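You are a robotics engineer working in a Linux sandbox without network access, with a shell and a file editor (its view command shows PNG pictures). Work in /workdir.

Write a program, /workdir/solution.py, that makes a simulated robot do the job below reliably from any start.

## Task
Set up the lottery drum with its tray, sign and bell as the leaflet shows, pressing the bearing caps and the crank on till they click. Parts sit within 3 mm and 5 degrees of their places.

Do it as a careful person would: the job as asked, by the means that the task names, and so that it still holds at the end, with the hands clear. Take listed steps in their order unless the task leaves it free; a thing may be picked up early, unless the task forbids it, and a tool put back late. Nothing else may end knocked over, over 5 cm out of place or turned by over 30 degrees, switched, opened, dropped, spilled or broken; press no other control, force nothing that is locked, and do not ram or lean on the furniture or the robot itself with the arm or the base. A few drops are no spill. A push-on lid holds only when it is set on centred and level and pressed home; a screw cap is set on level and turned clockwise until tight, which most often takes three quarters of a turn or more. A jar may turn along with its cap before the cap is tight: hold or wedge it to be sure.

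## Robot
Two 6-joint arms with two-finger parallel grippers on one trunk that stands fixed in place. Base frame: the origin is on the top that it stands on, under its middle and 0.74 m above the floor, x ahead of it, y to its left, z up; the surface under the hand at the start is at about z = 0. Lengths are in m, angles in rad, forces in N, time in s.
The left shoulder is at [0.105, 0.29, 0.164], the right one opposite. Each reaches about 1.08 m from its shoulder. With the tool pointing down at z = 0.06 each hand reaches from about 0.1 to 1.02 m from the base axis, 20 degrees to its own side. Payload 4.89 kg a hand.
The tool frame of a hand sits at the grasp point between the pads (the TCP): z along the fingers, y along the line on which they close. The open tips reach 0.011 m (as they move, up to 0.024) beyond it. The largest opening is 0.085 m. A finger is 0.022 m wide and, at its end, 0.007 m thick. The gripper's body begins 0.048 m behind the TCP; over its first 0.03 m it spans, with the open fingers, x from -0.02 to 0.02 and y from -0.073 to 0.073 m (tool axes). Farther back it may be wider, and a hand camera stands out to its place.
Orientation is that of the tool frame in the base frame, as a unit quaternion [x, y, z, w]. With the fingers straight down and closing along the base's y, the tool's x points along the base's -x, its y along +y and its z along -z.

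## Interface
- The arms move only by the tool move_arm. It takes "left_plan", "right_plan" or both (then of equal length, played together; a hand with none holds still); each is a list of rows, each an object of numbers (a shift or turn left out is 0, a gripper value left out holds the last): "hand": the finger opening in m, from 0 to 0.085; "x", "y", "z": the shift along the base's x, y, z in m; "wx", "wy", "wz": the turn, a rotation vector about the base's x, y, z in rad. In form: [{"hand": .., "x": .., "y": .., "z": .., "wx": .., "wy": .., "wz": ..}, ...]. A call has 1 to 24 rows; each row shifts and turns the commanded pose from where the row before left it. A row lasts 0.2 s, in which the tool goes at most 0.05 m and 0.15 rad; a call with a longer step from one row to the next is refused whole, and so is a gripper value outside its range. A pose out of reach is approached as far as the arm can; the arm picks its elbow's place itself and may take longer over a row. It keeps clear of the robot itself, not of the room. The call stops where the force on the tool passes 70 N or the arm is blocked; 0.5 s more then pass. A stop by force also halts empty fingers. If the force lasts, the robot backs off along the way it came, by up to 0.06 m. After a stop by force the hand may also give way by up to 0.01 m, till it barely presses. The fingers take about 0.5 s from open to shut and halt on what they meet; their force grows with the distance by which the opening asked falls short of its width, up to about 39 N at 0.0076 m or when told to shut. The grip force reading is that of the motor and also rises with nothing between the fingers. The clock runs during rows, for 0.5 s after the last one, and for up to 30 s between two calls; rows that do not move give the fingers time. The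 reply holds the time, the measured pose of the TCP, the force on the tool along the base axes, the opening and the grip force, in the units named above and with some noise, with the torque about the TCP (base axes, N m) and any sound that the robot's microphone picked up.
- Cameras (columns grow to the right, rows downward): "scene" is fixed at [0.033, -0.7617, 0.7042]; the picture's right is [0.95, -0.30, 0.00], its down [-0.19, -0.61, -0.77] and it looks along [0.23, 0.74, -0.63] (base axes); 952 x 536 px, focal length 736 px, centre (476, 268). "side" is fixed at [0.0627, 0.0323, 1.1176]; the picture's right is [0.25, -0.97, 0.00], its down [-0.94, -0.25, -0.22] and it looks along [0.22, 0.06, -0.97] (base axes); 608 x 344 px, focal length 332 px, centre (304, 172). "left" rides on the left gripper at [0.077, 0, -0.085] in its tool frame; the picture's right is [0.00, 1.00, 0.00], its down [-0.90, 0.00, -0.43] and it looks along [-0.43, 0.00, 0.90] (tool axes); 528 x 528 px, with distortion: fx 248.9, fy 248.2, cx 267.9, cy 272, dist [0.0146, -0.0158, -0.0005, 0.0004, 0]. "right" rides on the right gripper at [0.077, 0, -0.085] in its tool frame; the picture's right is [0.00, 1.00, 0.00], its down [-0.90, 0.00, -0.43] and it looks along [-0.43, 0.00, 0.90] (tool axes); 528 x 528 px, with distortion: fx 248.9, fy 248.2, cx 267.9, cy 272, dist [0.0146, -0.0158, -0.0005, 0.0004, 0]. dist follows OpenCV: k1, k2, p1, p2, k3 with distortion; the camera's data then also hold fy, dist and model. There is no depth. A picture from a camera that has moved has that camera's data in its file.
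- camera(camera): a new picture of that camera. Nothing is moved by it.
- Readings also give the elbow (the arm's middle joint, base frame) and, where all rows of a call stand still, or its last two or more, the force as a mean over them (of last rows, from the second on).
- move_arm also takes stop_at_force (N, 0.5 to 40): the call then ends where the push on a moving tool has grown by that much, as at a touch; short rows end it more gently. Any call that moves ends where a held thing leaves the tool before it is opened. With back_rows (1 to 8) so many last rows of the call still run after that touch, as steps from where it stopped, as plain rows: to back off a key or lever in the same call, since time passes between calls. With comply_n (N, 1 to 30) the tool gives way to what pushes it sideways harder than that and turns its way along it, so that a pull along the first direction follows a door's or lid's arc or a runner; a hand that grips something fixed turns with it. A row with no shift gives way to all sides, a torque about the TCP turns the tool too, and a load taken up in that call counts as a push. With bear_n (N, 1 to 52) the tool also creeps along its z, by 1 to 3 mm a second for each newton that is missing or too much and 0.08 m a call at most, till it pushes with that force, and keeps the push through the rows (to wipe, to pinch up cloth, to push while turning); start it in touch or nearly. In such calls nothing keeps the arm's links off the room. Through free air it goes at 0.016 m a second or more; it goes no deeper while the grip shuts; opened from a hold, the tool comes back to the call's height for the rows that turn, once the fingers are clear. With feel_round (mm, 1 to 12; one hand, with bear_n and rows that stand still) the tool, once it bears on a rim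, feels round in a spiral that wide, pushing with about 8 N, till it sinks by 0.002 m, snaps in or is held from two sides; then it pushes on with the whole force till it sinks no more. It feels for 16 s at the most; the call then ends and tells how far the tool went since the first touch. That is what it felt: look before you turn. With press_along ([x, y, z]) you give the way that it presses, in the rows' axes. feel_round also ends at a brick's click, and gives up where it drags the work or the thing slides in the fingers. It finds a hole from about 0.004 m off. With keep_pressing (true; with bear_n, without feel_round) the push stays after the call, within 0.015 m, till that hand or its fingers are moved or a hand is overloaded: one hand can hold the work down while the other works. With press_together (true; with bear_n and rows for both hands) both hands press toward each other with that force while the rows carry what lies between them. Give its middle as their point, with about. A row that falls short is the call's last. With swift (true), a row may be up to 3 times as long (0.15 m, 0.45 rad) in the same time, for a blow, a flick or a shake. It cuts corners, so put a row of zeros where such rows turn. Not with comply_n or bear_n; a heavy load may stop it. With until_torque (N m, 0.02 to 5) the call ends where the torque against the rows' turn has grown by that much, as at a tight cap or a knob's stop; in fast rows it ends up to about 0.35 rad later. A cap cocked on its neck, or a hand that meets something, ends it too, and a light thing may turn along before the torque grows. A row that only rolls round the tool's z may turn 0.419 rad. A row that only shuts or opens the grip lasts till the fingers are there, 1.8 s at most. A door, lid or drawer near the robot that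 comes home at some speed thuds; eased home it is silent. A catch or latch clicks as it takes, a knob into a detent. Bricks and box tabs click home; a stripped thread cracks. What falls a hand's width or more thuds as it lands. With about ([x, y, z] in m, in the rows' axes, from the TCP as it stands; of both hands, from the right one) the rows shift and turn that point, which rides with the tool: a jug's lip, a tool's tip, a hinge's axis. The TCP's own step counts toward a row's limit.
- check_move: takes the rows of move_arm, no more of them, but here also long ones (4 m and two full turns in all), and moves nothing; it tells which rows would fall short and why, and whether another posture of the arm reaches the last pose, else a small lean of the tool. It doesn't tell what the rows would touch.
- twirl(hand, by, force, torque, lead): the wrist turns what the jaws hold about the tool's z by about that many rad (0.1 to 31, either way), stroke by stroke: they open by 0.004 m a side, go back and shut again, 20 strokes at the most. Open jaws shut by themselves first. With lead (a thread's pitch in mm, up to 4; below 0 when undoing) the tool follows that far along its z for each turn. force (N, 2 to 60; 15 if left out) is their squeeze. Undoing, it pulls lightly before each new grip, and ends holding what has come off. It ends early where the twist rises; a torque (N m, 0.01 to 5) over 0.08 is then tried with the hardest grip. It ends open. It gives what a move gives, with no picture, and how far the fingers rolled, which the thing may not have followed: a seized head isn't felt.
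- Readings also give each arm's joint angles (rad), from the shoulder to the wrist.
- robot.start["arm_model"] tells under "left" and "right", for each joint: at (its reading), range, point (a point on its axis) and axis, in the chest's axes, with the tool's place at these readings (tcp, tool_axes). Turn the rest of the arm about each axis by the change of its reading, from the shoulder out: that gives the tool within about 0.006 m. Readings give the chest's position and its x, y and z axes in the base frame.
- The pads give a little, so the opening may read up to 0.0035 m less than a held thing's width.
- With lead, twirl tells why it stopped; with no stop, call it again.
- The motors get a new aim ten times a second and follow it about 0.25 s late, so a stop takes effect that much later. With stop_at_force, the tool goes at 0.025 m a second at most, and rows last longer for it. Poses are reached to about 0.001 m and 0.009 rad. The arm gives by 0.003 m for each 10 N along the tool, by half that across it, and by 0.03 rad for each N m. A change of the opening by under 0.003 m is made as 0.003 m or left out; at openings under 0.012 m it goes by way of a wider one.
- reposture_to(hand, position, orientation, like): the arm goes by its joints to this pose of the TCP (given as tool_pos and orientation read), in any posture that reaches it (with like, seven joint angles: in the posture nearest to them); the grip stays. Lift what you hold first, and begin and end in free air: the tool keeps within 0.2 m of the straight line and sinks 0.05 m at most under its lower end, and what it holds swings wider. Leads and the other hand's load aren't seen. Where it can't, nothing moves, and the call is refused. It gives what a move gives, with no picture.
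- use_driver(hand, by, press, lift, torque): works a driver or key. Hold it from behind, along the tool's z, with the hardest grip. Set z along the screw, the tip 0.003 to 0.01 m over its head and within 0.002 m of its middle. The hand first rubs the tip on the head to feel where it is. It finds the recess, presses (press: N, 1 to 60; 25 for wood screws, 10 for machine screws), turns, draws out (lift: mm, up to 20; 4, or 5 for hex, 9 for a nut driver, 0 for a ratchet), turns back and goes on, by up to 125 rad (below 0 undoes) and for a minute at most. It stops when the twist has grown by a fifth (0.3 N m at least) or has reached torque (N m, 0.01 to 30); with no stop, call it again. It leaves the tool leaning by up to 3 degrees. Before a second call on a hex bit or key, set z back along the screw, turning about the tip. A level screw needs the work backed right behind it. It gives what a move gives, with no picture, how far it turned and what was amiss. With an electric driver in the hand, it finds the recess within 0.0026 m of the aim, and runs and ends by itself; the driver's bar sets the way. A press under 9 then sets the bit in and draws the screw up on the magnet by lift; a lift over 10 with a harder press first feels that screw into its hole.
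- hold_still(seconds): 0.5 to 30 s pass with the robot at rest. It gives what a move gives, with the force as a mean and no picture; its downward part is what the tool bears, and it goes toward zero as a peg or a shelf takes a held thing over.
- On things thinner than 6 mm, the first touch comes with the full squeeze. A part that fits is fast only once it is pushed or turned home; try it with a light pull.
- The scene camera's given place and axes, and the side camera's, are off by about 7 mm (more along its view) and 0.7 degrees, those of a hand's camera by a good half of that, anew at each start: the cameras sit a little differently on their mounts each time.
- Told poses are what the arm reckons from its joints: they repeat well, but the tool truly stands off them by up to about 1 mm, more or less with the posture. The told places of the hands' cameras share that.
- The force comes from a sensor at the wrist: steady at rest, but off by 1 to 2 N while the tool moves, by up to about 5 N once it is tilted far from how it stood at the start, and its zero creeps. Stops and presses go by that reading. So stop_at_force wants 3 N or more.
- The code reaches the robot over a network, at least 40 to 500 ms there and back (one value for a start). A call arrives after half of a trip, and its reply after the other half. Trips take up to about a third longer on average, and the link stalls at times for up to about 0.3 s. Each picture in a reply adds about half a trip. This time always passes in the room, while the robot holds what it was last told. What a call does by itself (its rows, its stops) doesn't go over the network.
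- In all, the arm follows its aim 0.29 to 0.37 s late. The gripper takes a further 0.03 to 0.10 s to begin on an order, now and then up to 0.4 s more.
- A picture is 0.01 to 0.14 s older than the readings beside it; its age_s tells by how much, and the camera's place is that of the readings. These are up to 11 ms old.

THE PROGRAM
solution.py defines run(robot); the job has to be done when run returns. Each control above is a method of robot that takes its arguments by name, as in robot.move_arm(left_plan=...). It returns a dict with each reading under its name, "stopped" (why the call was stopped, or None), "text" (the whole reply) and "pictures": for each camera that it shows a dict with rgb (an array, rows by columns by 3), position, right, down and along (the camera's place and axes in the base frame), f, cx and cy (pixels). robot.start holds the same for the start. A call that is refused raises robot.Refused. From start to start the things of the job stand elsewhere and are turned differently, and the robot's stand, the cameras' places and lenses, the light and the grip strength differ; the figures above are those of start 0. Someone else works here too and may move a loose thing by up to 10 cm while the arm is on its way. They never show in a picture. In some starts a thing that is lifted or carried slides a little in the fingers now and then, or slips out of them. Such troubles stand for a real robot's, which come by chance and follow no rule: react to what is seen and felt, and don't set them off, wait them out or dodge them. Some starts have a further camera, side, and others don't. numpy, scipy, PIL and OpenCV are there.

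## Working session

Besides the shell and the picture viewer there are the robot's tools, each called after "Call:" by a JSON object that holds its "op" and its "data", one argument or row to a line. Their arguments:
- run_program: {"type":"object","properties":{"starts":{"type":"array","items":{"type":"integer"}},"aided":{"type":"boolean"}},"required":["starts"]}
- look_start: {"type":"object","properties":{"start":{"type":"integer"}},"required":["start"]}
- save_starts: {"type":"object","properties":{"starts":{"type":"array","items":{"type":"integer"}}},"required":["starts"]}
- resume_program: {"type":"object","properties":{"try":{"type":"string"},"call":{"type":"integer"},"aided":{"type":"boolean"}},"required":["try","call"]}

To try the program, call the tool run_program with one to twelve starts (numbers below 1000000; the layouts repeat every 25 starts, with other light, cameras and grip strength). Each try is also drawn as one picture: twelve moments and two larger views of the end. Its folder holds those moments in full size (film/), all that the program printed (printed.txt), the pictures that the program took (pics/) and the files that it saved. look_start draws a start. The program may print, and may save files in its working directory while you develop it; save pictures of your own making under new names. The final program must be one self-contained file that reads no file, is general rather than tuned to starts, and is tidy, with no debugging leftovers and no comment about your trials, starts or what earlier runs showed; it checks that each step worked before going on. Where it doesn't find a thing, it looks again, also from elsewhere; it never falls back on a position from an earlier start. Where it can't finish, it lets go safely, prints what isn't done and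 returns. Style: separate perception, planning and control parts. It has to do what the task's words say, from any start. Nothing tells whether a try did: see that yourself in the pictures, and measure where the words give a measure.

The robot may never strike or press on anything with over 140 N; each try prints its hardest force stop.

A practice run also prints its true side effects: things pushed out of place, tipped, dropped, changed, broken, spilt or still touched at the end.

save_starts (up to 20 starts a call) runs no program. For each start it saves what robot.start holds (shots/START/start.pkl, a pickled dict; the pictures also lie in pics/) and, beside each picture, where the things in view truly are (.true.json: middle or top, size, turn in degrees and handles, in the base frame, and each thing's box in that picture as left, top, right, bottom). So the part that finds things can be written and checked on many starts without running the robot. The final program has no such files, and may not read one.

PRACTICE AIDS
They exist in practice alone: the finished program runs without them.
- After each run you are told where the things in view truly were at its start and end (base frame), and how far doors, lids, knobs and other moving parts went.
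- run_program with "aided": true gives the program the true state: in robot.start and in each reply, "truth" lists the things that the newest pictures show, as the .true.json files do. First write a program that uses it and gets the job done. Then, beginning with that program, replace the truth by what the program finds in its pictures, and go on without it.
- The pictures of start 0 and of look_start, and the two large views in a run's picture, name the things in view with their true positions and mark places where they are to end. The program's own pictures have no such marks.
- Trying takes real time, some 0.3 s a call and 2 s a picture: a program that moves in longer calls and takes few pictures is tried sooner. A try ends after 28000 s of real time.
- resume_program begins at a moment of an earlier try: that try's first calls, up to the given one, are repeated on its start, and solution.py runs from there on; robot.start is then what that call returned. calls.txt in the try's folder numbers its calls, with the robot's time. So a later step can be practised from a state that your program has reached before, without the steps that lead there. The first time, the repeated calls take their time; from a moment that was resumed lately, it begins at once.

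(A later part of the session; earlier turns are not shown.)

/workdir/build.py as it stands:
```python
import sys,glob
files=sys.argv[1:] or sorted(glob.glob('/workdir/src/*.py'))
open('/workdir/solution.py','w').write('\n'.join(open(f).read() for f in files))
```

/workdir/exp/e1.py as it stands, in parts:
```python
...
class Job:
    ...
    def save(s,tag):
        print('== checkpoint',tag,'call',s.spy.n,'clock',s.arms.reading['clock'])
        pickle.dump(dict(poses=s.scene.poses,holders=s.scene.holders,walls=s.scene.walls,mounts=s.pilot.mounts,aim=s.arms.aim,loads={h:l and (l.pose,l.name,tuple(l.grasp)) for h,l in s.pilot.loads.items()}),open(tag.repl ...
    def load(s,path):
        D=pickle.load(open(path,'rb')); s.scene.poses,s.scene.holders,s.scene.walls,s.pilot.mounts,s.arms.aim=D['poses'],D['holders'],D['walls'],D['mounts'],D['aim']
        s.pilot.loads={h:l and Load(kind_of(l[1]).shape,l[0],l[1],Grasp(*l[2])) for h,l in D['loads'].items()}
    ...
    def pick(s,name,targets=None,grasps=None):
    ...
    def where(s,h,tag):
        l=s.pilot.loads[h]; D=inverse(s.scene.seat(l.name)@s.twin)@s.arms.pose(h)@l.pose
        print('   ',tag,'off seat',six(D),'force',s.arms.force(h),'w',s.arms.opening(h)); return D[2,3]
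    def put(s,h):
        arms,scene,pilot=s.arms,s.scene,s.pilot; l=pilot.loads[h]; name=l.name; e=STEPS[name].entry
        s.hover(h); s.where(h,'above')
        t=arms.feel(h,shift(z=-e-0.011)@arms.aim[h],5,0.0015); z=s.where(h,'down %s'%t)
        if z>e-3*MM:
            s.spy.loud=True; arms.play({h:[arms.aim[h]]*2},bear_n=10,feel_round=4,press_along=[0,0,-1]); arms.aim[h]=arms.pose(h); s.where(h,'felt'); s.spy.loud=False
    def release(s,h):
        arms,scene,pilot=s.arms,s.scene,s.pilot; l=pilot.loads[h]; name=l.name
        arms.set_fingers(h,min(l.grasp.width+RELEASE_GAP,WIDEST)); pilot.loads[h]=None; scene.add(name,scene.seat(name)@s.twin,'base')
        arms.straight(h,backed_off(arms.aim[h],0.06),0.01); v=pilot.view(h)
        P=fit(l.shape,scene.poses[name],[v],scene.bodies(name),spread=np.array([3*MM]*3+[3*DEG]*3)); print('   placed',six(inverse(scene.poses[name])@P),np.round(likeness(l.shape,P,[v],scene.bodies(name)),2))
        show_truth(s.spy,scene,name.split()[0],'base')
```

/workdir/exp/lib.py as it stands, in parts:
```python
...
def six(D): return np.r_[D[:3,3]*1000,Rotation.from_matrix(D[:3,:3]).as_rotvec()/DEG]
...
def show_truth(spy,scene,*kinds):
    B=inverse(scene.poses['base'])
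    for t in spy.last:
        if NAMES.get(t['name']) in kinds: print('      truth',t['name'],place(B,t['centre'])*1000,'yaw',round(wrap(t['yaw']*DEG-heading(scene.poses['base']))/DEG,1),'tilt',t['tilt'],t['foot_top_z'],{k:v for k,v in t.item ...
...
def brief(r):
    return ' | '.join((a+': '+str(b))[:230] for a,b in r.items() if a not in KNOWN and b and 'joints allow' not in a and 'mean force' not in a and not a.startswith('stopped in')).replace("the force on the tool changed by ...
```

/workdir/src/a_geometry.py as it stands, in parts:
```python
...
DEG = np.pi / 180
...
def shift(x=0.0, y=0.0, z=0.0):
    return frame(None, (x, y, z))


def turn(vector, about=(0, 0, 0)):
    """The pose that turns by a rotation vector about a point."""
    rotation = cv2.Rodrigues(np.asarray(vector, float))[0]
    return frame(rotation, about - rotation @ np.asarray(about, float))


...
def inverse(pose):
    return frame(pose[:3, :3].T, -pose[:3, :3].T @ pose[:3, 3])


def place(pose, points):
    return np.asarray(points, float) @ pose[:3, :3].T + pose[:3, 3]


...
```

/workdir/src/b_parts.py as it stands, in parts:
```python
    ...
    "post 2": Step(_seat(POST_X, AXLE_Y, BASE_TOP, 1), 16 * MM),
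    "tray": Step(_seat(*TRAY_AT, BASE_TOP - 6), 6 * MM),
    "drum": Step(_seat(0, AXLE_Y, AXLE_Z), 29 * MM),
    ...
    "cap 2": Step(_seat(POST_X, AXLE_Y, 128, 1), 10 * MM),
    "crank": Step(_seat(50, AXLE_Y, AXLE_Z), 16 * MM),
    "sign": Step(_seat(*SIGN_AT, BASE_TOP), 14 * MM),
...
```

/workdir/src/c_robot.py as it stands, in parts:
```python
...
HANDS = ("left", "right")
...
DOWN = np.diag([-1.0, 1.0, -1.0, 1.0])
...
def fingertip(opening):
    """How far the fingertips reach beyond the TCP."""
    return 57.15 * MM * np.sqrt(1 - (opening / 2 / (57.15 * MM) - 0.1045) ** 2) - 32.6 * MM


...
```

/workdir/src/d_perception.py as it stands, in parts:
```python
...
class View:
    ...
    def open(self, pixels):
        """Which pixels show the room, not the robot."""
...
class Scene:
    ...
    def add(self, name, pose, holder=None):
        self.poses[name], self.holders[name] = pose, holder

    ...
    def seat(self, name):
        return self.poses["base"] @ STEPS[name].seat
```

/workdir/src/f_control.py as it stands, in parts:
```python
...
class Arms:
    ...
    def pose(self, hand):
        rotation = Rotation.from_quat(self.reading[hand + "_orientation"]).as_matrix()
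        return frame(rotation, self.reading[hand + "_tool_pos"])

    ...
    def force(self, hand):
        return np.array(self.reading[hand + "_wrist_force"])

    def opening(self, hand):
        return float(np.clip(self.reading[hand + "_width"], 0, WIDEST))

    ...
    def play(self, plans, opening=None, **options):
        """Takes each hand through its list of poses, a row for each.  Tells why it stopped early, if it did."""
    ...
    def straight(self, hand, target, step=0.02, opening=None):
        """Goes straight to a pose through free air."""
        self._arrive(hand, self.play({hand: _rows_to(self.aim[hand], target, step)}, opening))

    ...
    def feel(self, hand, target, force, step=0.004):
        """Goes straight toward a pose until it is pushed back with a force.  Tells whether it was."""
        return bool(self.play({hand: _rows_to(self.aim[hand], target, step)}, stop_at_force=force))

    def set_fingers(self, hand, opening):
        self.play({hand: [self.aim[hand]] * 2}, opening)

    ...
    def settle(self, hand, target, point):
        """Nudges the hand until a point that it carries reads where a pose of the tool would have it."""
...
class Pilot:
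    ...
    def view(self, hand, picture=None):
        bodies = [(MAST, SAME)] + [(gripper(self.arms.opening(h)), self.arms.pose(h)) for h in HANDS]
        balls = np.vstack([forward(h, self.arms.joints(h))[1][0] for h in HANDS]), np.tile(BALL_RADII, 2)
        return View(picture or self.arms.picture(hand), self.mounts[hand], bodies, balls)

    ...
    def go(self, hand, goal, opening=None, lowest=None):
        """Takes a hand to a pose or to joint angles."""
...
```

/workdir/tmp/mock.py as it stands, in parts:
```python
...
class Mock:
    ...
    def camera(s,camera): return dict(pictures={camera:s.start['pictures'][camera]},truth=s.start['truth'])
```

Call:
{"op": "resume_program", "data": {
  "try": "009_start0",
  "call": 171,
  "aided": true
}}

```text
start 0: the program ran to its end; ended at 502 s after 96 calls; force stops 0; side effects: lottery crank is still touched; picture: runs/011_start0/film.png
truly, at the start (base frame, m): lottery drum base middle [0.409, 0.011, 0.016], turned -82.0 degrees; drum post middle [0.43, 0.295, 0.074], turned 29.0 degrees; drum post middle [0.456, 0.247, 0.074], turned 29.0 degrees; lottery drum middle [0.452, -0.213, 0.069], turned 92.0 degrees; ball tray middle [0.188, -0.053, 0.01], turned 2.0 degrees; hand bell middle [0.348, -0.351, 0.048], turned -112.0 degrees; prize sign middle [0.403, 0.343, 0.06], turned 29.0 degrees; bearing cap middle [0.179, 0.058, 0.011], turned -93.0 degrees; bearing cap middle [0.268, 0.34, 0.011], turned -128.0 degrees; drum crank middle [0.312, -0.241, 0.011], turned -150.0 degrees; lottery drum leaflet middle [0.641, 0.052, 0.133], turned -84.0 degrees; post rack middle [0.43, 0.295, 0.012], turned -61.0 degrees
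truly, at the end (base frame, m): lottery drum base middle [0.409, 0.011, 0.016], turned -82.0 degrees; drum post middle [0.449, -0.023, 0.072], turned 8.0 degrees; drum post middle [0.438, 0.055, 0.072], turned 8.0 degrees; lottery drum middle [0.445, 0.007, 0.117], turned -172.0 degrees; ball tray middle [0.336, 0.001, 0.027], turned -82.0 degrees; hand bell middle [0.348, -0.351, 0.048], turned -112.0 degrees; prize sign middle [0.402, 0.343, 0.06], turned 29.0 degrees; bearing cap middle [0.438, 0.055, 0.139], turned 8.0 degrees; bearing cap middle [0.449, -0.023, 0.139], turned -172.0 degrees; drum crank middle [0.436, -0.094, 0.117], turned -172.0 degrees; lottery drum leaflet middle [0.641, 0.052, 0.133], turned -84.0 degrees; post rack middle [0.429, 0.295, 0.012], turned -61.0 degrees; stand shelf middle [0.497, -0.536, 0.021], turned -84.0 degrees; stand shelf middle [0.412, -0.544, 0.021], turned -84.0 degrees
0.128, 0.15] {}
      truth bearing cap [ 39.59  34.49 139.93] yaw -90.2 tilt 0 [0.129, 0.151] {}
   [52] {'stop_at_force': 4} stopped: stopped in row 11 (left hand): force
touch True [ 0.11 -0.2  -0.1   0.26  0.29  0.06]
press 15 [ 0.46 -0.36  0.69  0.48  0.55  0.06] [-0.7 -0.2 15.9] 0.0  423.9
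press 20 [ 0.69 -0.43  0.98  0.57  0.47  0.06] [-1.5  0.  20. ] 0.0  425.8
   [55] {'bear_n': 25} heard: snap
press 25 [ 1.18 -0.16  1.66  0.47  0.71  0.06] [-2.4 -0.4 24.9] 0.0 heard: snap 427.9
rest [ 1.19 -0.25  1.66  0.47  0.71  0.06] [-2.5 -0.2 24.6]
up [ -2.6    0.3  -48.66  -0.46  -0.36   0.01]
      truth drum post [39.7  35.35 71.92] yaw 89.8 tilt 0 [0.006, 0.138] {}
      truth drum post [-39.07  35.55  71.97] yaw 89.8 tilt 0 [0.006, 0.138] {}
      truth lottery drum [  9.46  35.74 116.94] yaw -90.2 tilt 90 [0.038, 0.196] {}
      truth bearing cap [-39.03  35.68 138.97] yaw 89.8 tilt 0 [0.128, 0.15] {}
      truth bearing cap [ 39.74  35.48 138.92] yaw -90.2 tilt 0 [0.128, 0.15] {}
== checkpoint cap2 call 58 clock 431.5
tray right slant 15 15 width 0.07 0.085 cost 2.31
   refit tray [-0.27  0.32 -0.64  0.02 -0.02 -0.41] [0.73 1.  ]
   touched False
   width 0.07 force [ 1.4 -0.4  3.3]
   lifted force [ 1.1 -0.3 -1.2]
   refit base [-0.    0.93  0.18 -0.11 -0.   -0.23] [0.54 0.43]
   in hand [-3.   -0.01  3.02 -0.03  1.34  0.02] [0.54 1.  ]
    above off seat [ 0.06 -0.43 11.1   0.08 -0.01  0.03] force [ 0.7  0.8 -0.3] w 0.07
   [82] {'stop_at_force': 5} stopped: stopped in row 9 (right hand): force
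    down True off seat [ 0.45 -0.48  1.7   0.08 -0.02  0.14] force [1.1 0.2 0.8] w 0.07
   placed [ 0.65  0.09  0.46  0.61  0.29 -0.26] [0.84 0.92]
      truth lottery drum base [ 0.33 -0.48 15.83] yaw 0.1 tilt 0 [0.0, 0.031] {}
      truth ball tray [  0.15 -74.16  26.83] yaw 0.1 tilt 0 [0.017, 0.037] {}
== checkpoint tray call 85 clock 481.7
crank right slant 0 0 width 0.021 0.041 cost 0.6
   refit crank [ 0.49  0.17  0.34 -0.    0.47 -0.  ] [0.64 1.  ]
   touched False
   width 0.022 force [-0.1  0.3  1.1]
   lifted force [ 0.3  0.1 -0.6]
   refit base [ 0.26 -0.33  0.12  0.03  0.05 -0.19] [0.91 0.29]
   in hand [-1.16  0.02  1.64 -0.01  5.06  0.01] [0.44 1.  ]
      truth lottery drum [  8.86  35.05 116.69] yaw -89.8 tilt 90 [0.038, 0.196] {}
      truth drum crank [107.72  12.5  116.73] yaw -89.8 tilt 90 [0.106, 0.128] {}
    crank off seat [29.77  0.48  0.64 -0.14 -0.03 -0.2 ] force [-0.1  0.2 -0.1] w 0.022
== checkpoint crank hover call 96 clock 501.5
```

```bash
cd /workdir; cut -c1-300 runs/011_start0/printed.txt | head -50
```

```text
   [8] {'stop_at_force': 4} stopped: stopped in row 11 (left hand): force
touch True [0.28 0.85 0.08 0.14 0.3  0.24]
press 15 [-0.42  0.85  0.2   0.07  0.21  0.24] [-0.7  1.2 14.3] 0.0  321.9
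press 20 [-0.64  1.02  0.51 -0.01  0.12  0.24] [-1.   1.3 18.8] 0.0  323.9
   [11] {'bear_n': 25} heard: snap
press 25 [-0.77  0.79  1.42 -0.01  0.12  0.32] [-4.   2.  25.2] 0.0 heard: snap 325.9
rest [-0.77  0.79  1.42 -0.01  0.12  0.32] [-3.8  1.9 25.2]
up [ -1.28  -0.16 -49.38   0.     0.     0.  ]
      truth drum post [39.42 34.93 72.03] yaw 89.9 tilt 0 [0.006, 0.138] {}
      truth drum post [-38.36  34.91  72.03] yaw 89.9 tilt 0 [0.006, 0.138] {}
      truth lottery drum [  9.15  35.29 117.03] yaw -90.1 tilt 90 [0.038, 0.196] {}
      truth bearing cap [-38.36  35.03 139.03] yaw 89.9 tilt 0 [0.128, 0.15] {}
      truth bearing cap [-345.49  -93.14   11.25] yaw -46.1 tilt 0 [0.0, 0.022] {}
cap 2 left slant 15 15 width 0.037 0.056999999999999995 cost 1.56
   refit cap 2 [ 0.45  0.3   0.23 -0.01  0.    0.56] [0.76 1.  ]
   touched False
   width 0.0367 force [-0.1  0.9  1.9]
   lifted force [0.3 0.9 1. ]
   refit base [-0.2  -0.45  0.08  0.01 -0.03  0.07] [0.79 0.49]
   in hand [-0.72 -0.    1.05 -0.03  0.13  0.04] [0.53 1.  ]
    above off seat [-0.04  0.45 14.34  0.08  0.34  0.35] force [-0.3 -0.1  1.4] w 0.0367
   [40] {'stop_at_force': 5} stopped: stopped in row 6 (left hand): force
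    down True off seat [ 0.14  0.43 10.14  0.06  0.16  0.21] force [-0.4  0.3  2.8] w 0.0367
   [41] {'bear_n': 10, 'feel_round': 4, 'press_along': [0, 0, -1]} the left tool went since the first touch: [-0.003, -0.0007, 0.0008]
    felt off seat [ 3.3   1.06  2.14  0.08  0.59 -0.25] force [ 3.8  0.4 10.4] w 0.0367
   placed [ 0.5   1.61  2.32  0.3  -0.4  -0.3 ] [0.46 1.  ]
      truth lottery drum base [ 0.33  0.48 16.01] yaw -0.2 tilt 0 [0.0, 0.031] {}
      truth bearing cap [-39.03  35.68 138.97] yaw 89.8 tilt 0 [0.128, 0.15] {}
      truth bearing cap [ 39.59  34.49 139.93] yaw -90.2 tilt 0 [0.129, 0.151] {}
   [52] {'stop_at_force': 4} stopped: stopped in row 11 (left hand): force
touch True [ 0.11 -0.2  -0.1   0.26  0.29  0.06]
press 15 [ 0.46 -0.36  0.69  0.48  0.55  0.06] [-0.7 -0.2 15.9] 0.0  423.9
press 20 [ 0.69 -0.43  0.98  0.57  0.47  0.06] [-1.5  0.  20. ] 0.0  425.8
   [55] {'bear_n': 25} heard: snap
press 25 [ 1.18 -0.16  1.66  0.47  0.71  0.06] [-2.4 -0.4 24.9] 0.0 heard: snap 427.9
rest [ 1.19 -0.25  1.66  0.47  0.71  0.06] [-2.5 -0.2 24.6]
up [ -2.6    0.3  -48.66  -0.46  -0.36   0.01]
      truth drum post [39.7  35.35 71.92] yaw 89.8 tilt 0 [0.006, 0.138] {}
      truth drum post [-39.07  35.55  71.97] yaw 89.8 tilt 0 [0.006, 0.138] {}
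      truth lottery drum [  9.46  35.74 116.94] yaw -90.2 tilt 90 [0.038, 0.196] {}
      truth bearing cap [-39.03  35.68 138.97] yaw 89.8 tilt 0 [0.128, 0.15] {}
      truth bearing cap [ 39.74  35.48 138.92] yaw -90.2 tilt 0 [0.128, 0.15] {}
== checkpoint cap2 call 58 clock 431.5
tray right slant 15 15 width 0.07 0.085 cost 2.31
   refit tray [-0.27  0.32 -0.64  0.02 -0.02 -0.41] [0.73 1.  ]
   touched False
   width 0.07 force [ 1.4 -0.4  3.3]
   lifted force [ 1.1 -0.3 -1.2]
   refit base [-0.    0.93  0.18 -0.11 -0.   -0.23] [0.54 0.43]
   in hand [-3.   -0.01  3.02 -0.03  1.34  0.02] [0.54 1.  ]
```

```bash
cd /workdir; sed -i 's/BASE_TOP - 6), 6 \* MM/BASE_TOP - 5), 5 * MM/' src/b_parts.py; tail -1 runs/011_start0/calls.txt
cat > exp/r2.py <<'E'
def run(robot):
    j=Job(robot); j.load('/workdir/runs/011_start0/crankhover.pkl'); arms=j.arms; h='right'; scene=j.scene; l=j.pilot.loads[h]; B=scene.poses['base']
    D=inverse(scene.seat('crank'))@arms.pose(h)@l.pose; j.twin=turn(np.sign(D[2,1])*90*DEG*X)
    T=scene.seat('crank')@shift(0.019)@j.twin@inverse(l.pose); arms.straight(h,T,0.004); arms.settle(h,T,l.pose[:3,3]); j.where(h,'near')
    robot.camera(camera='scene'); j.pilot.view(h)
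    for k in range(16):
        arms.play({h:[shift(*-0.0015*B[:3,0])@arms.aim[h]]*3}); j.where(h,'step %d %s %s'%(k,brief(arms.reading),np.round(arms.reading['right_moment'],2)))
        if arms.force(h)@B[:3,0]>5: break
    j.pilot.view(h); show_truth(j.spy,scene,'crank','drum','base','post'); j.save('crank on')
    arms.play({h:[shift(*0.001*B[:3,0])@arms.aim[h]]*2})
    arms.set_fingers(h,0.045); j.pilot.view(h); show_truth(j.spy,scene,'crank','drum','base','post')
    arms.play({h:[shift(*(0.008*B[:3,0]+0.01*Z)*k)@arms.aim[h] for k in range(1,7)]});j.pilot.view(h); show_truth(j.spy,scene,'crank','drum'); robot.hold_still(seconds=8);j.pilot.view(h); show_truth(j.spy,scene,'crank','drum');robot.camera(camera='scene')
    j.pilot.loads[h]=None; j.save('crank loose')
E
python build.py src/*.py exp/lib.py exp/e1.py exp/r2.py
```

```text
267 501.7 s camera
```

Call:
{"op": "resume_program", "data": {
  "try": "011_start0",
  "call": 267,
  "aided": true
}}

```text
start 0: the program ran to its end; ended at 550 s after 31 calls; force stops 0; side effects: none; picture: runs/012_start0/film.png
truly, at the start (base frame, m): lottery drum base middle [0.409, 0.011, 0.016], turned -82.0 degrees; drum post middle [0.43, 0.295, 0.074], turned 29.0 degrees; drum post middle [0.456, 0.247, 0.074], turned 29.0 degrees; lottery drum middle [0.452, -0.213, 0.069], turned 92.0 degrees; ball tray middle [0.188, -0.053, 0.01], turned 2.0 degrees; hand bell middle [0.348, -0.351, 0.048], turned -112.0 degrees; prize sign middle [0.403, 0.343, 0.06], turned 29.0 degrees; bearing cap middle [0.179, 0.058, 0.011], turned -93.0 degrees; bearing cap middle [0.268, 0.34, 0.011], turned -128.0 degrees; drum crank middle [0.312, -0.241, 0.011], turned -150.0 degrees; lottery drum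 leaflet middle [0.641, 0.052, 0.133], turned -84.0 degrees; post rack middle [0.43, 0.295, 0.012], turned -61.0 degrees
truly, at the end (base frame, m): lottery drum base middle [0.409, 0.011, 0.016], turned -82.0 degrees; drum post middle [0.449, -0.024, 0.072], turned 8.0 degrees; drum post middle [0.438, 0.055, 0.072], turned 8.0 degrees; lottery drum middle [0.445, 0.008, 0.117], turned -172.0 degrees; ball tray middle [0.336, 0.001, 0.027], turned -82.0 degrees; hand bell middle [0.348, -0.351, 0.048], turned -112.0 degrees; prize sign middle [0.402, 0.343, 0.06], turned 29.0 degrees; bearing cap middle [0.438, 0.055, 0.139], turned 8.0 degrees; bearing cap middle [0.449, -0.025, 0.139], turned -172.0 degrees; drum crank middle [0.486, -0.035, 0.033], turned -117.0 degrees; lottery drum leaflet middle [0.641, 0.052, 0.133], turned -84.0 degrees
0.08 0.01] off seat [11.74  0.59  0.17 -0.14 -0.03 -0.2 ] force [ 0.6 -0.3  0.1] w 0.022
    step 5  [0.07 0.2  0.  ] off seat [ 9.59  0.49  0.67 -0.14 -0.03 -0.2 ] force [ 1.4 -0.5  0.4] w 0.022
    step 6  [0.14 0.12 0.02] off seat [ 8.36  0.29 -0.18 -0.14 -0.03 -0.2 ] force [ 0.8 -0.9  0. ] w 0.022
    step 7  [0.11 0.05 0.01] off seat [ 6.47  0.39  0.79 -0.14 -0.03 -0.2 ] force [ 0.3 -0.9 -0.1] w 0.022
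    step 8  [0.15 0.1  0.01] off seat [ 5.18  0.49  0.16 -0.14 -0.03 -0.2 ] force [ 0.7 -1.  -0.8] w 0.022
    step 9  [ 0.04  0.07 -0.01] off seat [ 3.64  0.39 -0.04 -0.14 -0.03 -0.2 ] force [ 0.8 -0.3 -0.4] w 0.022
    step 10  [0.02 0.09 0.01] off seat [ 3.    0.49  0.45 -0.14 -0.03 -0.2 ] force [ 0.6 -0.5 -0.7] w 0.022
    step 11  [-0.05  0.11  0.02] off seat [ 0.85  0.49  0.24 -0.14 -0.03 -0.2 ] force [ 0.6  0.1 -0.5] w 0.022
    step 12  [0.04 0.08 0.  ] off seat [-0.92  0.62  0.18 -0.15 -0.03 -0.36] force [ 0.7 -0.6 -0.7] w 0.022
    step 13  [0.   0.11 0.01] off seat [-2.05 -0.11  0.61 -0.07 -0.11 -0.29] force [ 0.1 -0.8 -0.2] w 0.022
    step 14  [-0.07  0.12  0.  ] off seat [-3.69  0.22  0.2  -0.15 -0.11 -0.36] force [ 0.5 -1.1 -0.4] w 0.022
    step 15  [ 0.03  0.02 -0.01] off seat [-5.19  0.32  0.3  -0.15 -0.11 -0.36] force [-0.2 -2.4  0.4] w 0.022
      truth lottery drum base [ 0.06 -0.14 15.71] yaw 0.2 tilt 0 [0.0, 0.031] {}
      truth drum post [36.03 34.35 71.7 ] yaw 90.2 tilt 3 [0.006, 0.138] {}
      truth drum post [-43.59  35.1   71.68] yaw 90.2 tilt 4 [0.006, 0.139] {}
      truth lottery drum [  0.8   35.14 117.69] yaw -90.8 tilt 90 [0.038, 0.197] {}
      truth drum crank [ 73.36  12.13 116.72] yaw -89.8 tilt 90 [0.106, 0.128] {}
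== checkpoint crank on call 22 clock 533.8
      truth lottery drum base [ 0.06 -0.14 15.71] yaw 0.2 tilt 0 [0.0, 0.031] {}
      truth drum post [40.13 34.8  71.7 ] yaw 90.2 tilt 1 [0.006, 0.138] {}
      truth drum post [-39.63  34.56  71.68] yaw 90.2 tilt 0 [0.006, 0.138] {}
      truth lottery drum [  7.87  35.18 116.69] yaw -89.8 tilt 90 [0.038, 0.197] {}
      truth drum crank [56.03 69.95 32.68] yaw -34.8 tilt 90 [0.022, 0.044] {}
      truth lottery drum [  7.87  35.18 116.69] yaw -89.8 tilt 90 [0.038, 0.197] {}
      truth drum crank [56.03 69.95 32.68] yaw -34.8 tilt 90 [0.022, 0.044] {}
      truth lottery drum [  7.87  35.18 116.69] yaw -89.8 tilt 90 [0.038, 0.197] {}
      truth drum crank [56.03 69.95 32.68] yaw -34.8 tilt 90 [0.022, 0.044] {}
== checkpoint crank loose call 28 clock 540.0
```

```bash
cd /workdir; cut -c1-200 runs/012_start0/printed.txt | head -22; ls runs/012_start0/pics
```

```text
    near off seat [19.18  0.19 -0.03 -0.14 -0.03 -0.2 ] force [ 1.1 -0.1 -0.6] w 0.022
    step 0  [0.07 0.14 0.02] off seat [17.26 -0.01 -0.08 -0.14 -0.03 -0.2 ] force [ 1.1 -0.4 -0.3] w 0.022
    step 1  [0.18 0.11 0.01] off seat [16.52  0.39  0.43 -0.14 -0.03 -0.2 ] force [ 0.7 -1.3 -0.2] w 0.022
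    step 2  [0.09 0.09 0.02] off seat [13.89  0.39  0.38 -0.14 -0.03 -0.2 ] force [ 0.6 -0.5 -0.3] w 0.022
    step 3  [0.02 0.03 0.02] off seat [13.25  0.39  0.87 -0.14 -0.03 -0.2 ] force [ 0.3 -0.1  0.2] w 0.022
    step 4  [0.05 0.08 0.01] off seat [11.74  0.59  0.17 -0.14 -0.03 -0.2 ] force [ 0.6 -0.3  0.1] w 0.022
    step 5  [0.07 0.2  0.  ] off seat [ 9.59  0.49  0.67 -0.14 -0.03 -0.2 ] force [ 1.4 -0.5  0.4] w 0.022
    step 6  [0.14 0.12 0.02] off seat [ 8.36  0.29 -0.18 -0.14 -0.03 -0.2 ] force [ 0.8 -0.9  0. ] w 0.022
    step 7  [0.11 0.05 0.01] off seat [ 6.47  0.39  0.79 -0.14 -0.03 -0.2 ] force [ 0.3 -0.9 -0.1] w 0.022
    step 8  [0.15 0.1  0.01] off seat [ 5.18  0.49  0.16 -0.14 -0.03 -0.2 ] force [ 0.7 -1.  -0.8] w 0.022
    step 9  [ 0.04  0.07 -0.01] off seat [ 3.64  0.39 -0.04 -0.14 -0.03 -0.2 ] force [ 0.8 -0.3 -0.4] w 0.022
    step 10  [0.02 0.09 0.01] off seat [ 3.    0.49  0.45 -0.14 -0.03 -0.2 ] force [ 0.6 -0.5 -0.7] w 0.022
    step 11  [-0.05  0.11  0.02] off seat [ 0.85  0.49  0.24 -0.14 -0.03 -0.2 ] force [ 0.6  0.1 -0.5] w 0.022
    step 12  [0.04 0.08 0.  ] off seat [-0.92  0.62  0.18 -0.15 -0.03 -0.36] force [ 0.7 -0.6 -0.7] w 0.022
    step 13  [0.   0.11 0.01] off seat [-2.05 -0.11  0.61 -0.07 -0.11 -0.29] force [ 0.1 -0.8 -0.2] w 0.022
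    step 14  [-0.07  0.12  0.  ] off seat [-3.69  0.22  0.2  -0.15 -0.11 -0.36] force [ 0.5 -1.1 -0.4] w 0.022
    step 15  [ 0.03  0.02 -0.01] off seat [-5.19  0.32  0.3  -0.15 -0.11 -0.36] force [-0.2 -2.4  0.4] w 0.022
      truth lottery drum base [ 0.06 -0.14 15.71] yaw 0.2 tilt 0 [0.0, 0.031] {}
      truth drum post [36.03 34.35 71.7 ] yaw 90.2 tilt 3 [0.006, 0.138] {}
      truth drum post [-43.59  35.1   71.68] yaw 90.2 tilt 4 [0.006, 0.139] {}
      truth lottery drum [  0.8   35.14 117.69] yaw -90.8 tilt 90 [0.038, 0.197] {}
      truth drum crank [ 73.36  12.13 116.72] yaw -89.8 tilt 90 [0.106, 0.128] {}
314_right.json
314_right.png
319_scene.json
319_scene.png
320_right.json
320_right.png
337_right.json
337_right.png
341_right.json
341_right.png
343_right.json
343_right.png
345_right.json
345_right.png
346_scene.json
346_scene.png
```

```bash
cd /workdir; python - <<'E'
from PIL import Image
P='runs/012_start0/pics/'
W=Image.new('RGB',(1584,1000))
for k,f in enumerate(['320_right','337_right','341_right']):
    im=Image.open(P+f+'.png').convert('RGB').rotate(180).point(lambda v:255*(v/255)**0.6); W.paste(im,(528*k,0))
for k,f in enumerate(['320_right','337_right']):
    im=Image.open(P+f+'.png').convert('RGB').rotate(180).crop((90,110,330,320)).resize((528,462),Image.LANCZOS).point(lambda v:255*(v/255)**0.6); W.paste(im,(528*k,530))
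im=Image.open(P+'319_scene.png').convert('RGB').crop((500,130,740,340)).resize((528,462),Image.LANCZOS).point(lambda v:255*(v/255)**0.6); W.paste(im,(1056,530))
W.save('tmp/a.png')
E
grep -n heard runs/012_start0/printed.txt
```

```text
(no output)
```

View /workdir/tmp/a.png

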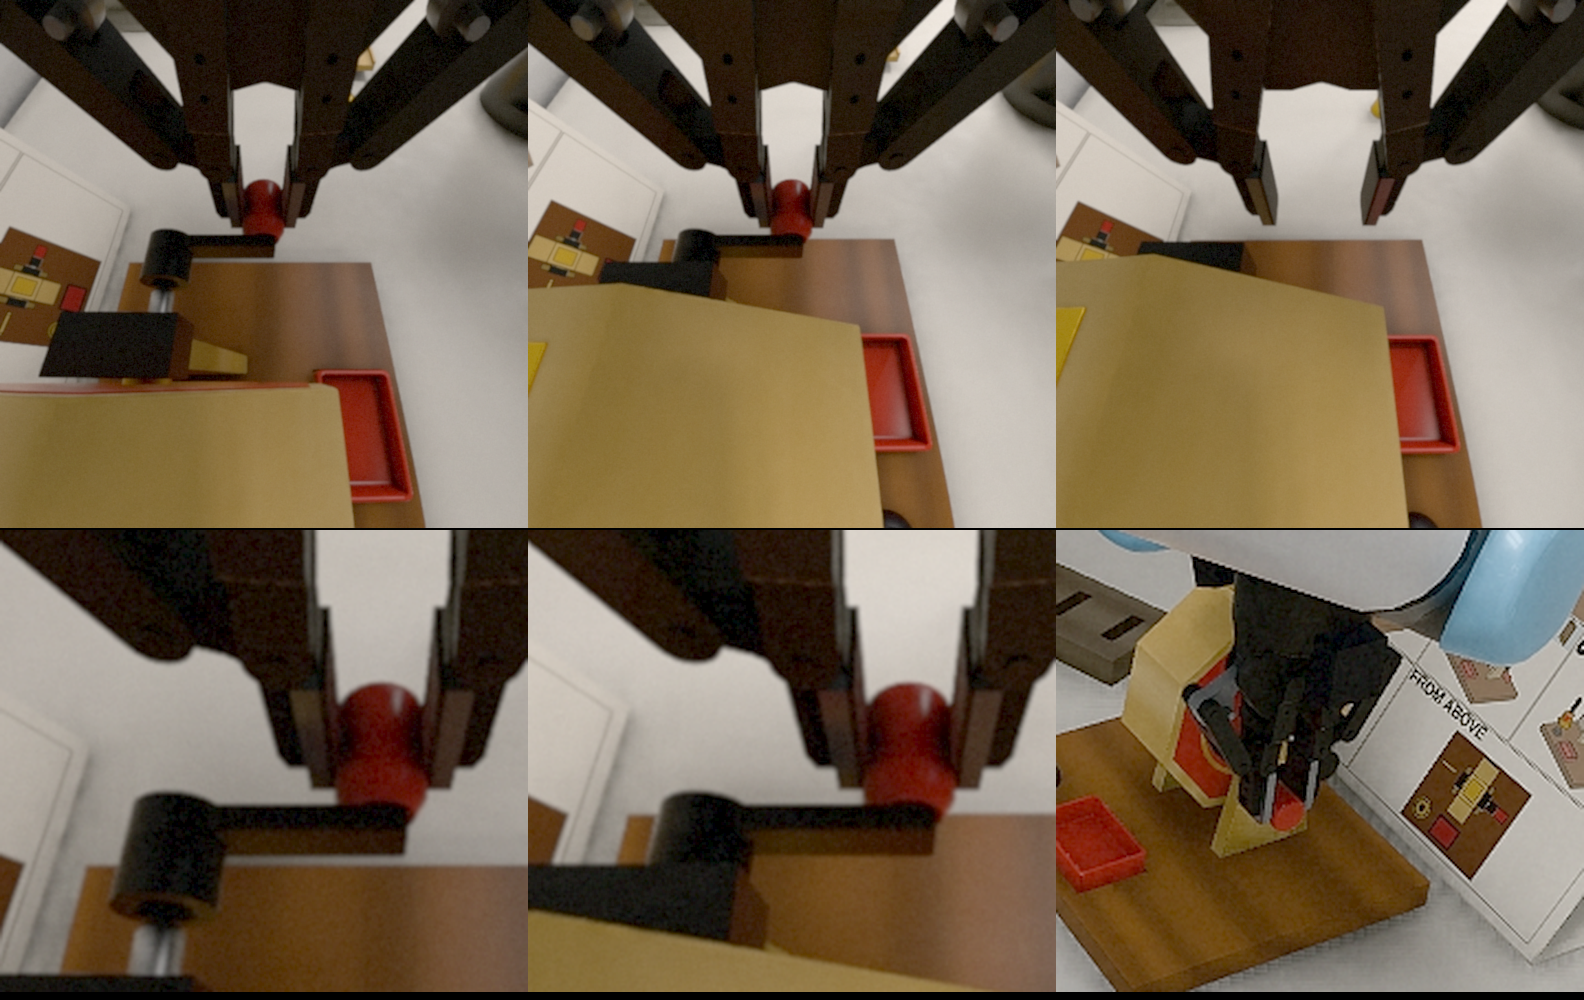

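```bash
cd /workdir; cat > exp/r2.py <<'E'
def run(robot):
    j=Job(robot); j.load('/workdir/runs/012_start0/crankon.pkl'); arms=j.arms; h='right'; scene=j.scene; l=j.pilot.loads[h]; B=scene.poses['base']
    D=inverse(scene.seat('crank'))@arms.pose(h)@l.pose; j.twin=turn(np.sign(D[2,1])*90*DEG*X)
    def tr(*k): robot.hold_still(seconds=0.5); j.pilot.view(h); show_truth(j.spy,scene,*k)
    arms.straight(h,shift(*0.008*B[:3,0])@arms.aim[h],0.002); j.where(h,'back'); tr('crank','drum','post')
    arms.set_fingers(h,0.0255); print('w',arms.opening(h)); tr('crank','drum')
    T=arms.aim[h]; k=place(inverse(B),T[:3,3]); side=np.sign(k[1]-0.035); print(k)
    def at(a): return shift(*B[:3,:3]@np.array([0.004*np.sin(a),side*0.046*(np.cos(a)-1),-0.046*np.sin(a)]))@T
    for a0 in(0,30,60):
        arms.play({h:[at(a*DEG) for a in np.linspace(a0,a0+30,7)[1:]]}); print(a0+30,arms.force(h),brief(arms.reading)); tr('crank','drum')
    arms.set_fingers(h,0.04); tr('crank')
    arms.play({h:[shift(*(0.008*B[:3,0]+0.004*Z)*k)@arms.aim[h] for k in range(1,5)]});tr('crank','drum')
    arms.play({h:[shift(*(0.02*Z)*k)@arms.aim[h] for k in range(1,5)]})
    robot.hold_still(seconds=30);tr('crank','drum');robot.camera(camera='scene')
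    j.pilot.loads[h]=None; j.save('crank loose')
E
python build.py src/*.py exp/lib.py exp/e1.py exp/r2.py
```

```text
(no output)
```

Call:
{"op": "resume_program", "data": {
  "try": "012_start0",
  "call": 289,
  "aided": true
}}

```text
start 0: the program ran to its end; ended at 595 s after 26 calls; force stops 0; side effects: none; picture: runs/013_start0/film.png
truly, at the start (base frame, m): lottery drum base middle [0.409, 0.011, 0.016], turned -82.0 degrees; drum post middle [0.43, 0.295, 0.074], turned 29.0 degrees; drum post middle [0.456, 0.247, 0.074], turned 29.0 degrees; lottery drum middle [0.452, -0.213, 0.069], turned 92.0 degrees; ball tray middle [0.188, -0.053, 0.01], turned 2.0 degrees; hand bell middle [0.348, -0.351, 0.048], turned -112.0 degrees; prize sign middle [0.403, 0.343, 0.06], turned 29.0 degrees; bearing cap middle [0.179, 0.058, 0.011], turned -93.0 degrees; bearing cap middle [0.268, 0.34, 0.011], turned -128.0 degrees; drum crank middle [0.312, -0.241, 0.011], turned -150.0 degrees; lottery drum leaflet middle [0.641, 0.052, 0.133], turned -84.0 degrees; post rack middle [0.43, 0.295, 0.012], turned -61.0 degrees
truly, at the end (base frame, m): lottery drum base middle [0.409, 0.011, 0.016], turned -82.0 degrees; drum post middle [0.449, -0.023, 0.072], turned 8.0 degrees; drum post middle [0.437, 0.057, 0.072], turned 8.0 degrees; lottery drum middle [0.445, 0.006, 0.117], turned -173.0 degrees; ball tray middle [0.336, 0.001, 0.027], turned -82.0 degrees; hand bell middle [0.348, -0.351, 0.048], turned -112.0 degrees; prize sign middle [0.402, 0.343, 0.06], turned 29.0 degrees; bearing cap middle [0.437, 0.059, 0.139], turned 8.0 degrees; bearing cap middle [0.449, -0.023, 0.139], turned -172.0 degrees; drum crank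 middle [0.494, -0.048, 0.033], turned -154.0 degrees; lottery drum leaflet middle [0.641, 0.052, 0.133], turned -84.0 degrees; post rack middle [0.429, 0.295, 0.012], turned -61.0 degrees
    back off seat [ 2.32  0.29  0.28 -0.14 -0.11 -0.2 ] force [-0.1  1.  -0.4] w 0.022
      truth drum post [38.15 35.07 71.7 ] yaw 90.2 tilt 0 [0.006, 0.138] {}
      truth drum post [-40.62  34.7   71.68] yaw 90.2 tilt 1 [0.006, 0.138] {}
      truth lottery drum [  5.89  35.45 116.69] yaw -90.8 tilt 90 [0.038, 0.196] {}
      truth drum crank [ 80.43  12.18 116.72] yaw -89.8 tilt 90 [0.106, 0.128] {}
w 0.0252
      truth lottery drum [  5.89  35.45 116.69] yaw -90.8 tilt 90 [0.038, 0.196] {}
      truth drum crank [69.99 76.13 32.68] yaw -71.8 tilt 90 [0.022, 0.044] {}
[ 0.09 -0.01  0.14]
30 [0.3 0.  0.7] 
      truth lottery drum [  5.89  35.45 116.69] yaw -90.8 tilt 90 [0.038, 0.196] {}
      truth drum crank [69.99 76.13 32.68] yaw -71.8 tilt 90 [0.022, 0.044] {}
60 [-2.9  1.9 13.8] 
      truth lottery drum [  8.01  36.17 116.69] yaw -89.8 tilt 90 [0.033, 0.202] {}
      truth drum crank [69.99 76.13 32.68] yaw -71.8 tilt 90 [0.022, 0.044] {}
90 [ 3.6  3.5 20.6] 
      truth lottery drum [ 10.85  34.78 116.69] yaw -89.8 tilt 90 [0.02, 0.214] {}
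      truth drum crank [69.99 76.13 32.68] yaw -71.8 tilt 90 [0.022, 0.044] {}
      truth drum crank [69.99 76.13 32.68] yaw -71.8 tilt 90 [0.022, 0.044] {}
      truth lottery drum [  9.85  34.91 116.69] yaw -90.8 tilt 90 [0.019, 0.215] {}
      truth drum crank [69.99 76.13 32.68] yaw -71.8 tilt 90 [0.022, 0.044] {}
      truth lottery drum [  9.85  34.91 116.69] yaw -90.8 tilt 90 [0.019, 0.215] {}
      truth drum crank [69.99 76.13 32.68] yaw -71.8 tilt 90 [0.022, 0.044] {}
== checkpoint crank loose call 16 clock 561.5
```

```bash
cd /workdir; cat > exp/r2.py <<'E'
def run(robot):
    j=Job(robot); j.load('/workdir/runs/011_start0/crankhover.pkl'); arms=j.arms; h='right'; g='left'; scene=j.scene; l=j.pilot.loads[h]; B=scene.poses['base']; d=B[:3,0]
    D=inverse(scene.seat('crank'))@arms.pose(h)@l.pose; j.twin=turn(np.sign(D[2,1])*90*DEG*X)
    def tr(*k): j.pilot.view(h); show_truth(j.spy,scene,*k)
    # tool x outward; inner tip edge at the axle end
    K=B@shift(-0.049,0.035,0.117)@turn(-30*DEG*Y)@DOWN@shift(0.0112,0,-fingertip(0))
    arms.set_fingers(g,0)
    j.pilot.go(g,shift(*-0.02*d)@K); j.pilot.view(g); arms.straight(g,K,0.004); arms.settle(g,K,np.zeros(3)); j.pilot.view(g)
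    T=scene.seat('crank')@shift(0.019)@j.twin@inverse(l.pose); arms.straight(h,T,0.004); arms.settle(h,T,l.pose[:3,3]); j.where(h,'near'); j.save('backed')
    arms.feel(h,shift(*-0.024*d)@arms.aim[h],4,0.001); j.where(h,'in'); tr('crank','drum','post'); robot.camera(camera='scene'); j.save('in')
    f0={k:arms.force(k) for k in HANDS}
    for k in range(16):
        arms.play({h:[shift(*-0.001*d)@arms.aim[h]]*3,g:[shift(*0.001*d)@arms.aim[g]]*3})
        print(k,'A',six(inverse(scene.seat('crank'))@arms.pose(h)@l.pose@inverse(j.twin)),B[:3,:3].T@arms.force(h),np.round(arms.reading['right_moment'],2),round(arms.opening(h)*1000,1),'B',(place(inverse(B),arms.pose(g)[:3,3])-place(inverse(B),K[:3,3]))*1000,B[:3,:3].T@arms.force(g),brief(arms.reading))
        if arms.clicks or arms.force(h)@d>48: break
    tr('crank','drum','post','base')
E
python build.py src/*.py exp/lib.py exp/e1.py exp/r2.py
```

```text
(no output)
```

Call:
{"op": "resume_program", "data": {
  "try": "011_start0",
  "call": 267,
  "aided": true
}}

```text
start 0: the program ran to its end; ended at 543 s after 27 calls; force stops 0; side effects: lottery drum is still touched; lottery crank is still touched; picture: runs/014_start0/film.png
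truly, at the start (base frame, m): lottery drum base middle [0.409, 0.011, 0.016], turned -82.0 degrees; drum post middle [0.43, 0.295, 0.074], turned 29.0 degrees; drum post middle [0.456, 0.247, 0.074], turned 29.0 degrees; lottery drum middle [0.452, -0.213, 0.069], turned 92.0 degrees; ball tray middle [0.188, -0.053, 0.01], turned 2.0 degrees; hand bell middle [0.348, -0.351, 0.048], turned -112.0 degrees; prize sign middle [0.403, 0.343, 0.06], turned 29.0 degrees; bearing cap middle [0.179, 0.058, 0.011], turned -93.0 degrees; bearing cap middle [0.268, 0.34, 0.011], turned -128.0 degrees; drum crank middle [0.312, -0.241, 0.011], turned -150.0 degrees; lottery drum leaflet middle [0.641, 0.052, 0.133], turned -84.0 degrees; post rack middle [0.43, 0.295, 0.012], turned -61.0 degrees
truly, at the end (base frame, m): lottery drum base middle [0.409, 0.011, 0.016], turned -82.0 degrees; drum post middle [0.45, -0.022, 0.072], turned 8.0 degrees; drum post middle [0.439, 0.055, 0.072], turned 8.0 degrees; lottery drum middle [0.446, 0.008, 0.117], turned -173.0 degrees; ball tray middle [0.336, 0.001, 0.027], turned -82.0 degrees; hand bell middle [0.348, -0.351, 0.048], turned -112.0 degrees; prize sign middle [0.402, 0.343, 0.06], turned 29.0 degrees; bearing cap middle [0.44, 0.055, 0.139], turned 8.0 degrees; bearing cap middle [0.45, -0.022, 0.139], turned -173.0 degrees; drum crank middle [0.433, -0.065, 0.117], turned -174.0 degrees; lottery drum leaflet middle [0.641, 0.052, 0.133], turned -84.0 degrees; post rack middle [0.429, 0.295, 0.012], turned -61.0 degrees
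    near off seat [18.15 -0.11  0.24 -0.14 -0.11 -0.2 ] force [ 0.4 -0.1 -0.3] w 0.022
== checkpoint backed call 15 clock 523.9
   [16] {'stop_at_force': 4} stopped: stopped in row 21 (right hand): force
    in off seat [ 1.08  0.09  0.85 -0.14 -0.11 -0.2 ] force [-0.1 -0.7 -0.5] w 0.022
      truth drum post [38.15 35.07 71.7 ] yaw 90.2 tilt 1 [0.006, 0.138] {}
      truth drum post [-40.62  34.7   71.68] yaw 90.2 tilt 1 [0.006, 0.138] {}
      truth lottery drum [  6.88  35.32 116.69] yaw -89.8 tilt 90 [0.038, 0.196] {}
      truth drum crank [ 79.58  13.3  116.72] yaw -89.8 tilt 90 [0.106, 0.128] {}
== checkpoint in call 17 clock 528.9
0 A [ 1.05  0.96 -0.22 -0.15 -0.36  0.11] [ 3.09 -1.73  0.  ] [ 0.   -0.03  0.05] 22.0 B [-0.58 -0.11  0.48] [-2.6   1.66 -2.  ] 
1 A [ 1.17  0.91 -0.22 -0.15 -0.36 -0.22] [ 7.62 -1.85  0.5 ] [ 0.02 -0.04 -0.08] 22.0 B [-0.33  0.26  0.58] [-7.49  1.32 -1.9 ] 
2 A [ 1.12  0.82 -0.34 -0.16 -0.52 -0.22] [11.02 -2.81  0.9 ] [ 0.01 -0.03 -0.14] 22.0 B [-0.2   0.44  0.58] [-10.12   1.98  -1.9 ] 
3 A [ 1.21  1.12 -0.97 -0.25 -0.6  -0.38] [13.87 -3.4   1.31] [ 0.   -0.01 -0.19] 22.0 B [0.1  0.4  0.58] [-12.82   2.96  -1.9 ] 
4 A [ 1.22  1.28 -0.85 -0.09 -0.61 -0.38] [14.66 -3.51  1.61] [-0.02 -0.01 -0.22] 22.0 B [0.18 0.29 0.48] [-13.96   2.71  -1.9 ] 
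5 A [ 1.14  1.   -1.32 -0.27 -0.92 -0.7 ] [17.61 -3.31  1.71] [-0.17  0.01 -0.38] 22.0 B [0.72 0.52 0.68] [-17.14   2.33  -1.51] 
6 A [ 0.67  0.76 -1.22 -0.12 -1.1  -0.86] [19.91 -4.22  2.31] [-0.22 -0.12 -0.47] 22.0 B [0.76 0.82 0.88] [-18.95   2.38  -1.31] 
   [25] {} heard: snap
7 A [ 0.25  1.   -1.24 -0.28 -1.08 -0.79] [21.25 -5.52  3.21] [-0.2  -0.14 -0.41] 22.0 B [1.18 0.96 1.08] [-20.57   3.1   -0.91] heard: snap
      truth lottery drum base [ 0.06 -0.14 15.71] yaw 0.2 tilt 0 [0.0, 0.031] {}
      truth drum post [38.28 36.06 71.7 ] yaw 90.2 tilt 1 [0.006, 0.139] {}
      truth drum post [-39.5   35.55  71.68] yaw 90.2 tilt 1 [0.006, 0.139] {}
      truth lottery drum [  8.01  36.17 116.69] yaw -90.8 tilt 90 [0.038, 0.196] {}
      truth drum crank [ 78.58  13.44 116.72] yaw -91.8 tilt 90 [0.106, 0.129] {}
```

```bash
cd /workdir; cut -c1-220 runs/014_start0/printed.txt | head -18; ls runs/014_start0/pics
```

```text
    near off seat [18.15 -0.11  0.24 -0.14 -0.11 -0.2 ] force [ 0.4 -0.1 -0.3] w 0.022
== checkpoint backed call 15 clock 523.9
   [16] {'stop_at_force': 4} stopped: stopped in row 21 (right hand): force
    in off seat [ 1.08  0.09  0.85 -0.14 -0.11 -0.2 ] force [-0.1 -0.7 -0.5] w 0.022
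      truth drum post [38.15 35.07 71.7 ] yaw 90.2 tilt 1 [0.006, 0.138] {}
      truth drum post [-40.62  34.7   71.68] yaw 90.2 tilt 1 [0.006, 0.138] {}
      truth lottery drum [  6.88  35.32 116.69] yaw -89.8 tilt 90 [0.038, 0.196] {}
      truth drum crank [ 79.58  13.3  116.72] yaw -89.8 tilt 90 [0.106, 0.128] {}
== checkpoint in call 17 clock 528.9
0 A [ 1.05  0.96 -0.22 -0.15 -0.36  0.11] [ 3.09 -1.73  0.  ] [ 0.   -0.03  0.05] 22.0 B [-0.58 -0.11  0.48] [-2.6   1.66 -2.  ] 
1 A [ 1.17  0.91 -0.22 -0.15 -0.36 -0.22] [ 7.62 -1.85  0.5 ] [ 0.02 -0.04 -0.08] 22.0 B [-0.33  0.26  0.58] [-7.49  1.32 -1.9 ] 
2 A [ 1.12  0.82 -0.34 -0.16 -0.52 -0.22] [11.02 -2.81  0.9 ] [ 0.01 -0.03 -0.14] 22.0 B [-0.2   0.44  0.58] [-10.12   1.98  -1.9 ] 
3 A [ 1.21  1.12 -0.97 -0.25 -0.6  -0.38] [13.87 -3.4   1.31] [ 0.   -0.01 -0.19] 22.0 B [0.1  0.4  0.58] [-12.82   2.96  -1.9 ] 
4 A [ 1.22  1.28 -0.85 -0.09 -0.61 -0.38] [14.66 -3.51  1.61] [-0.02 -0.01 -0.22] 22.0 B [0.18 0.29 0.48] [-13.96   2.71  -1.9 ] 
5 A [ 1.14  1.   -1.32 -0.27 -0.92 -0.7 ] [17.61 -3.31  1.71] [-0.17  0.01 -0.38] 22.0 B [0.72 0.52 0.68] [-17.14   2.33  -1.51] 
6 A [ 0.67  0.76 -1.22 -0.12 -1.1  -0.86] [19.91 -4.22  2.31] [-0.22 -0.12 -0.47] 22.0 B [0.76 0.82 0.88] [-18.95   2.38  -1.31] 
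   [25] {} heard: snap
7 A [ 0.25  1.   -1.24 -0.28 -1.08 -0.79] [21.25 -5.52  3.21] [-0.2  -0.14 -0.41] 22.0 B [1.18 0.96 1.08] [-20.57   3.1   -0.91] heard: snap
315_right.json
315_right.png
319_left.json
319_left.png
325_left.json
325_left.png
333_right.json
333_right.png
334_scene.json
334_scene.png
343_right.json
343_right.png
```

```bash
cd /workdir; tail -1 runs/014_start0/calls.txt; sed -i 's/Step(_seat(50, AXLE_Y, AXLE_Z), 16 \* MM)/Step(_seat(52, AXLE_Y, AXLE_Z), 14 * MM)/' src/b_parts.py; cat > exp/r2.py <<'E'
def run(robot):
    j=Job(robot); j.load('/workdir/runs/014_start0/in.pkl'); arms=j.arms; h='right'; g='left'; scene=j.scene; l=j.pilot.loads[h]; B=scene.poses['base']; d=B[:3,0]
    def tr(*k): j.pilot.view(h); show_truth(j.spy,scene,*k)
    arms.play({h:[shift(*0.002*k*d)@arms.aim[h] for k in(1,2,3,4)],g:[shift(*-0.003*k*d)@arms.aim[g] for k in(1,2,3,4)]}); print(arms.force(h),arms.force(g))
    for k in HANDS: arms.aim[k]=arms.pose(k)
    arms.straight(g,shift(*-0.03*d+0.08*Z)@arms.aim[g]); tr('crank','drum'); j.save('clicked')
    arms.set_fingers(h,0.034); tr('crank','drum'); arms.straight(h,shift(z=0.08)@arms.aim[h]); tr('crank','drum'); robot.hold_still(seconds=5); tr('crank','drum')
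    j.pilot.loads[h]=None; scene.add('crank',scene.seat('crank'),'base')
    for name in('sign','bell'):
        h=j.pick(name); j.put(h); j.release(h); j.save(name)
    tr('crank','drum'); robot.camera(camera='scene')
E
python build.py src/*.py exp/lib.py exp/e1.py exp/r2.py
```

```text
294 542.8 s camera
```

Call:
{"op": "resume_program", "data": {
  "try": "014_start0",
  "call": 295,
  "aided": true
}}

```text
refused: call: 1 to 294 in that try
```

```bash
cd /workdir; cut -c1-220 runs/015_start0/printed.txt | head -24; ls runs/015_start0/pics | grep png
```

```text
cut: runs/015_start0/printed.txt: No such file or directory
ls: cannot access 'runs/015_start0/pics': No such file or directory
```

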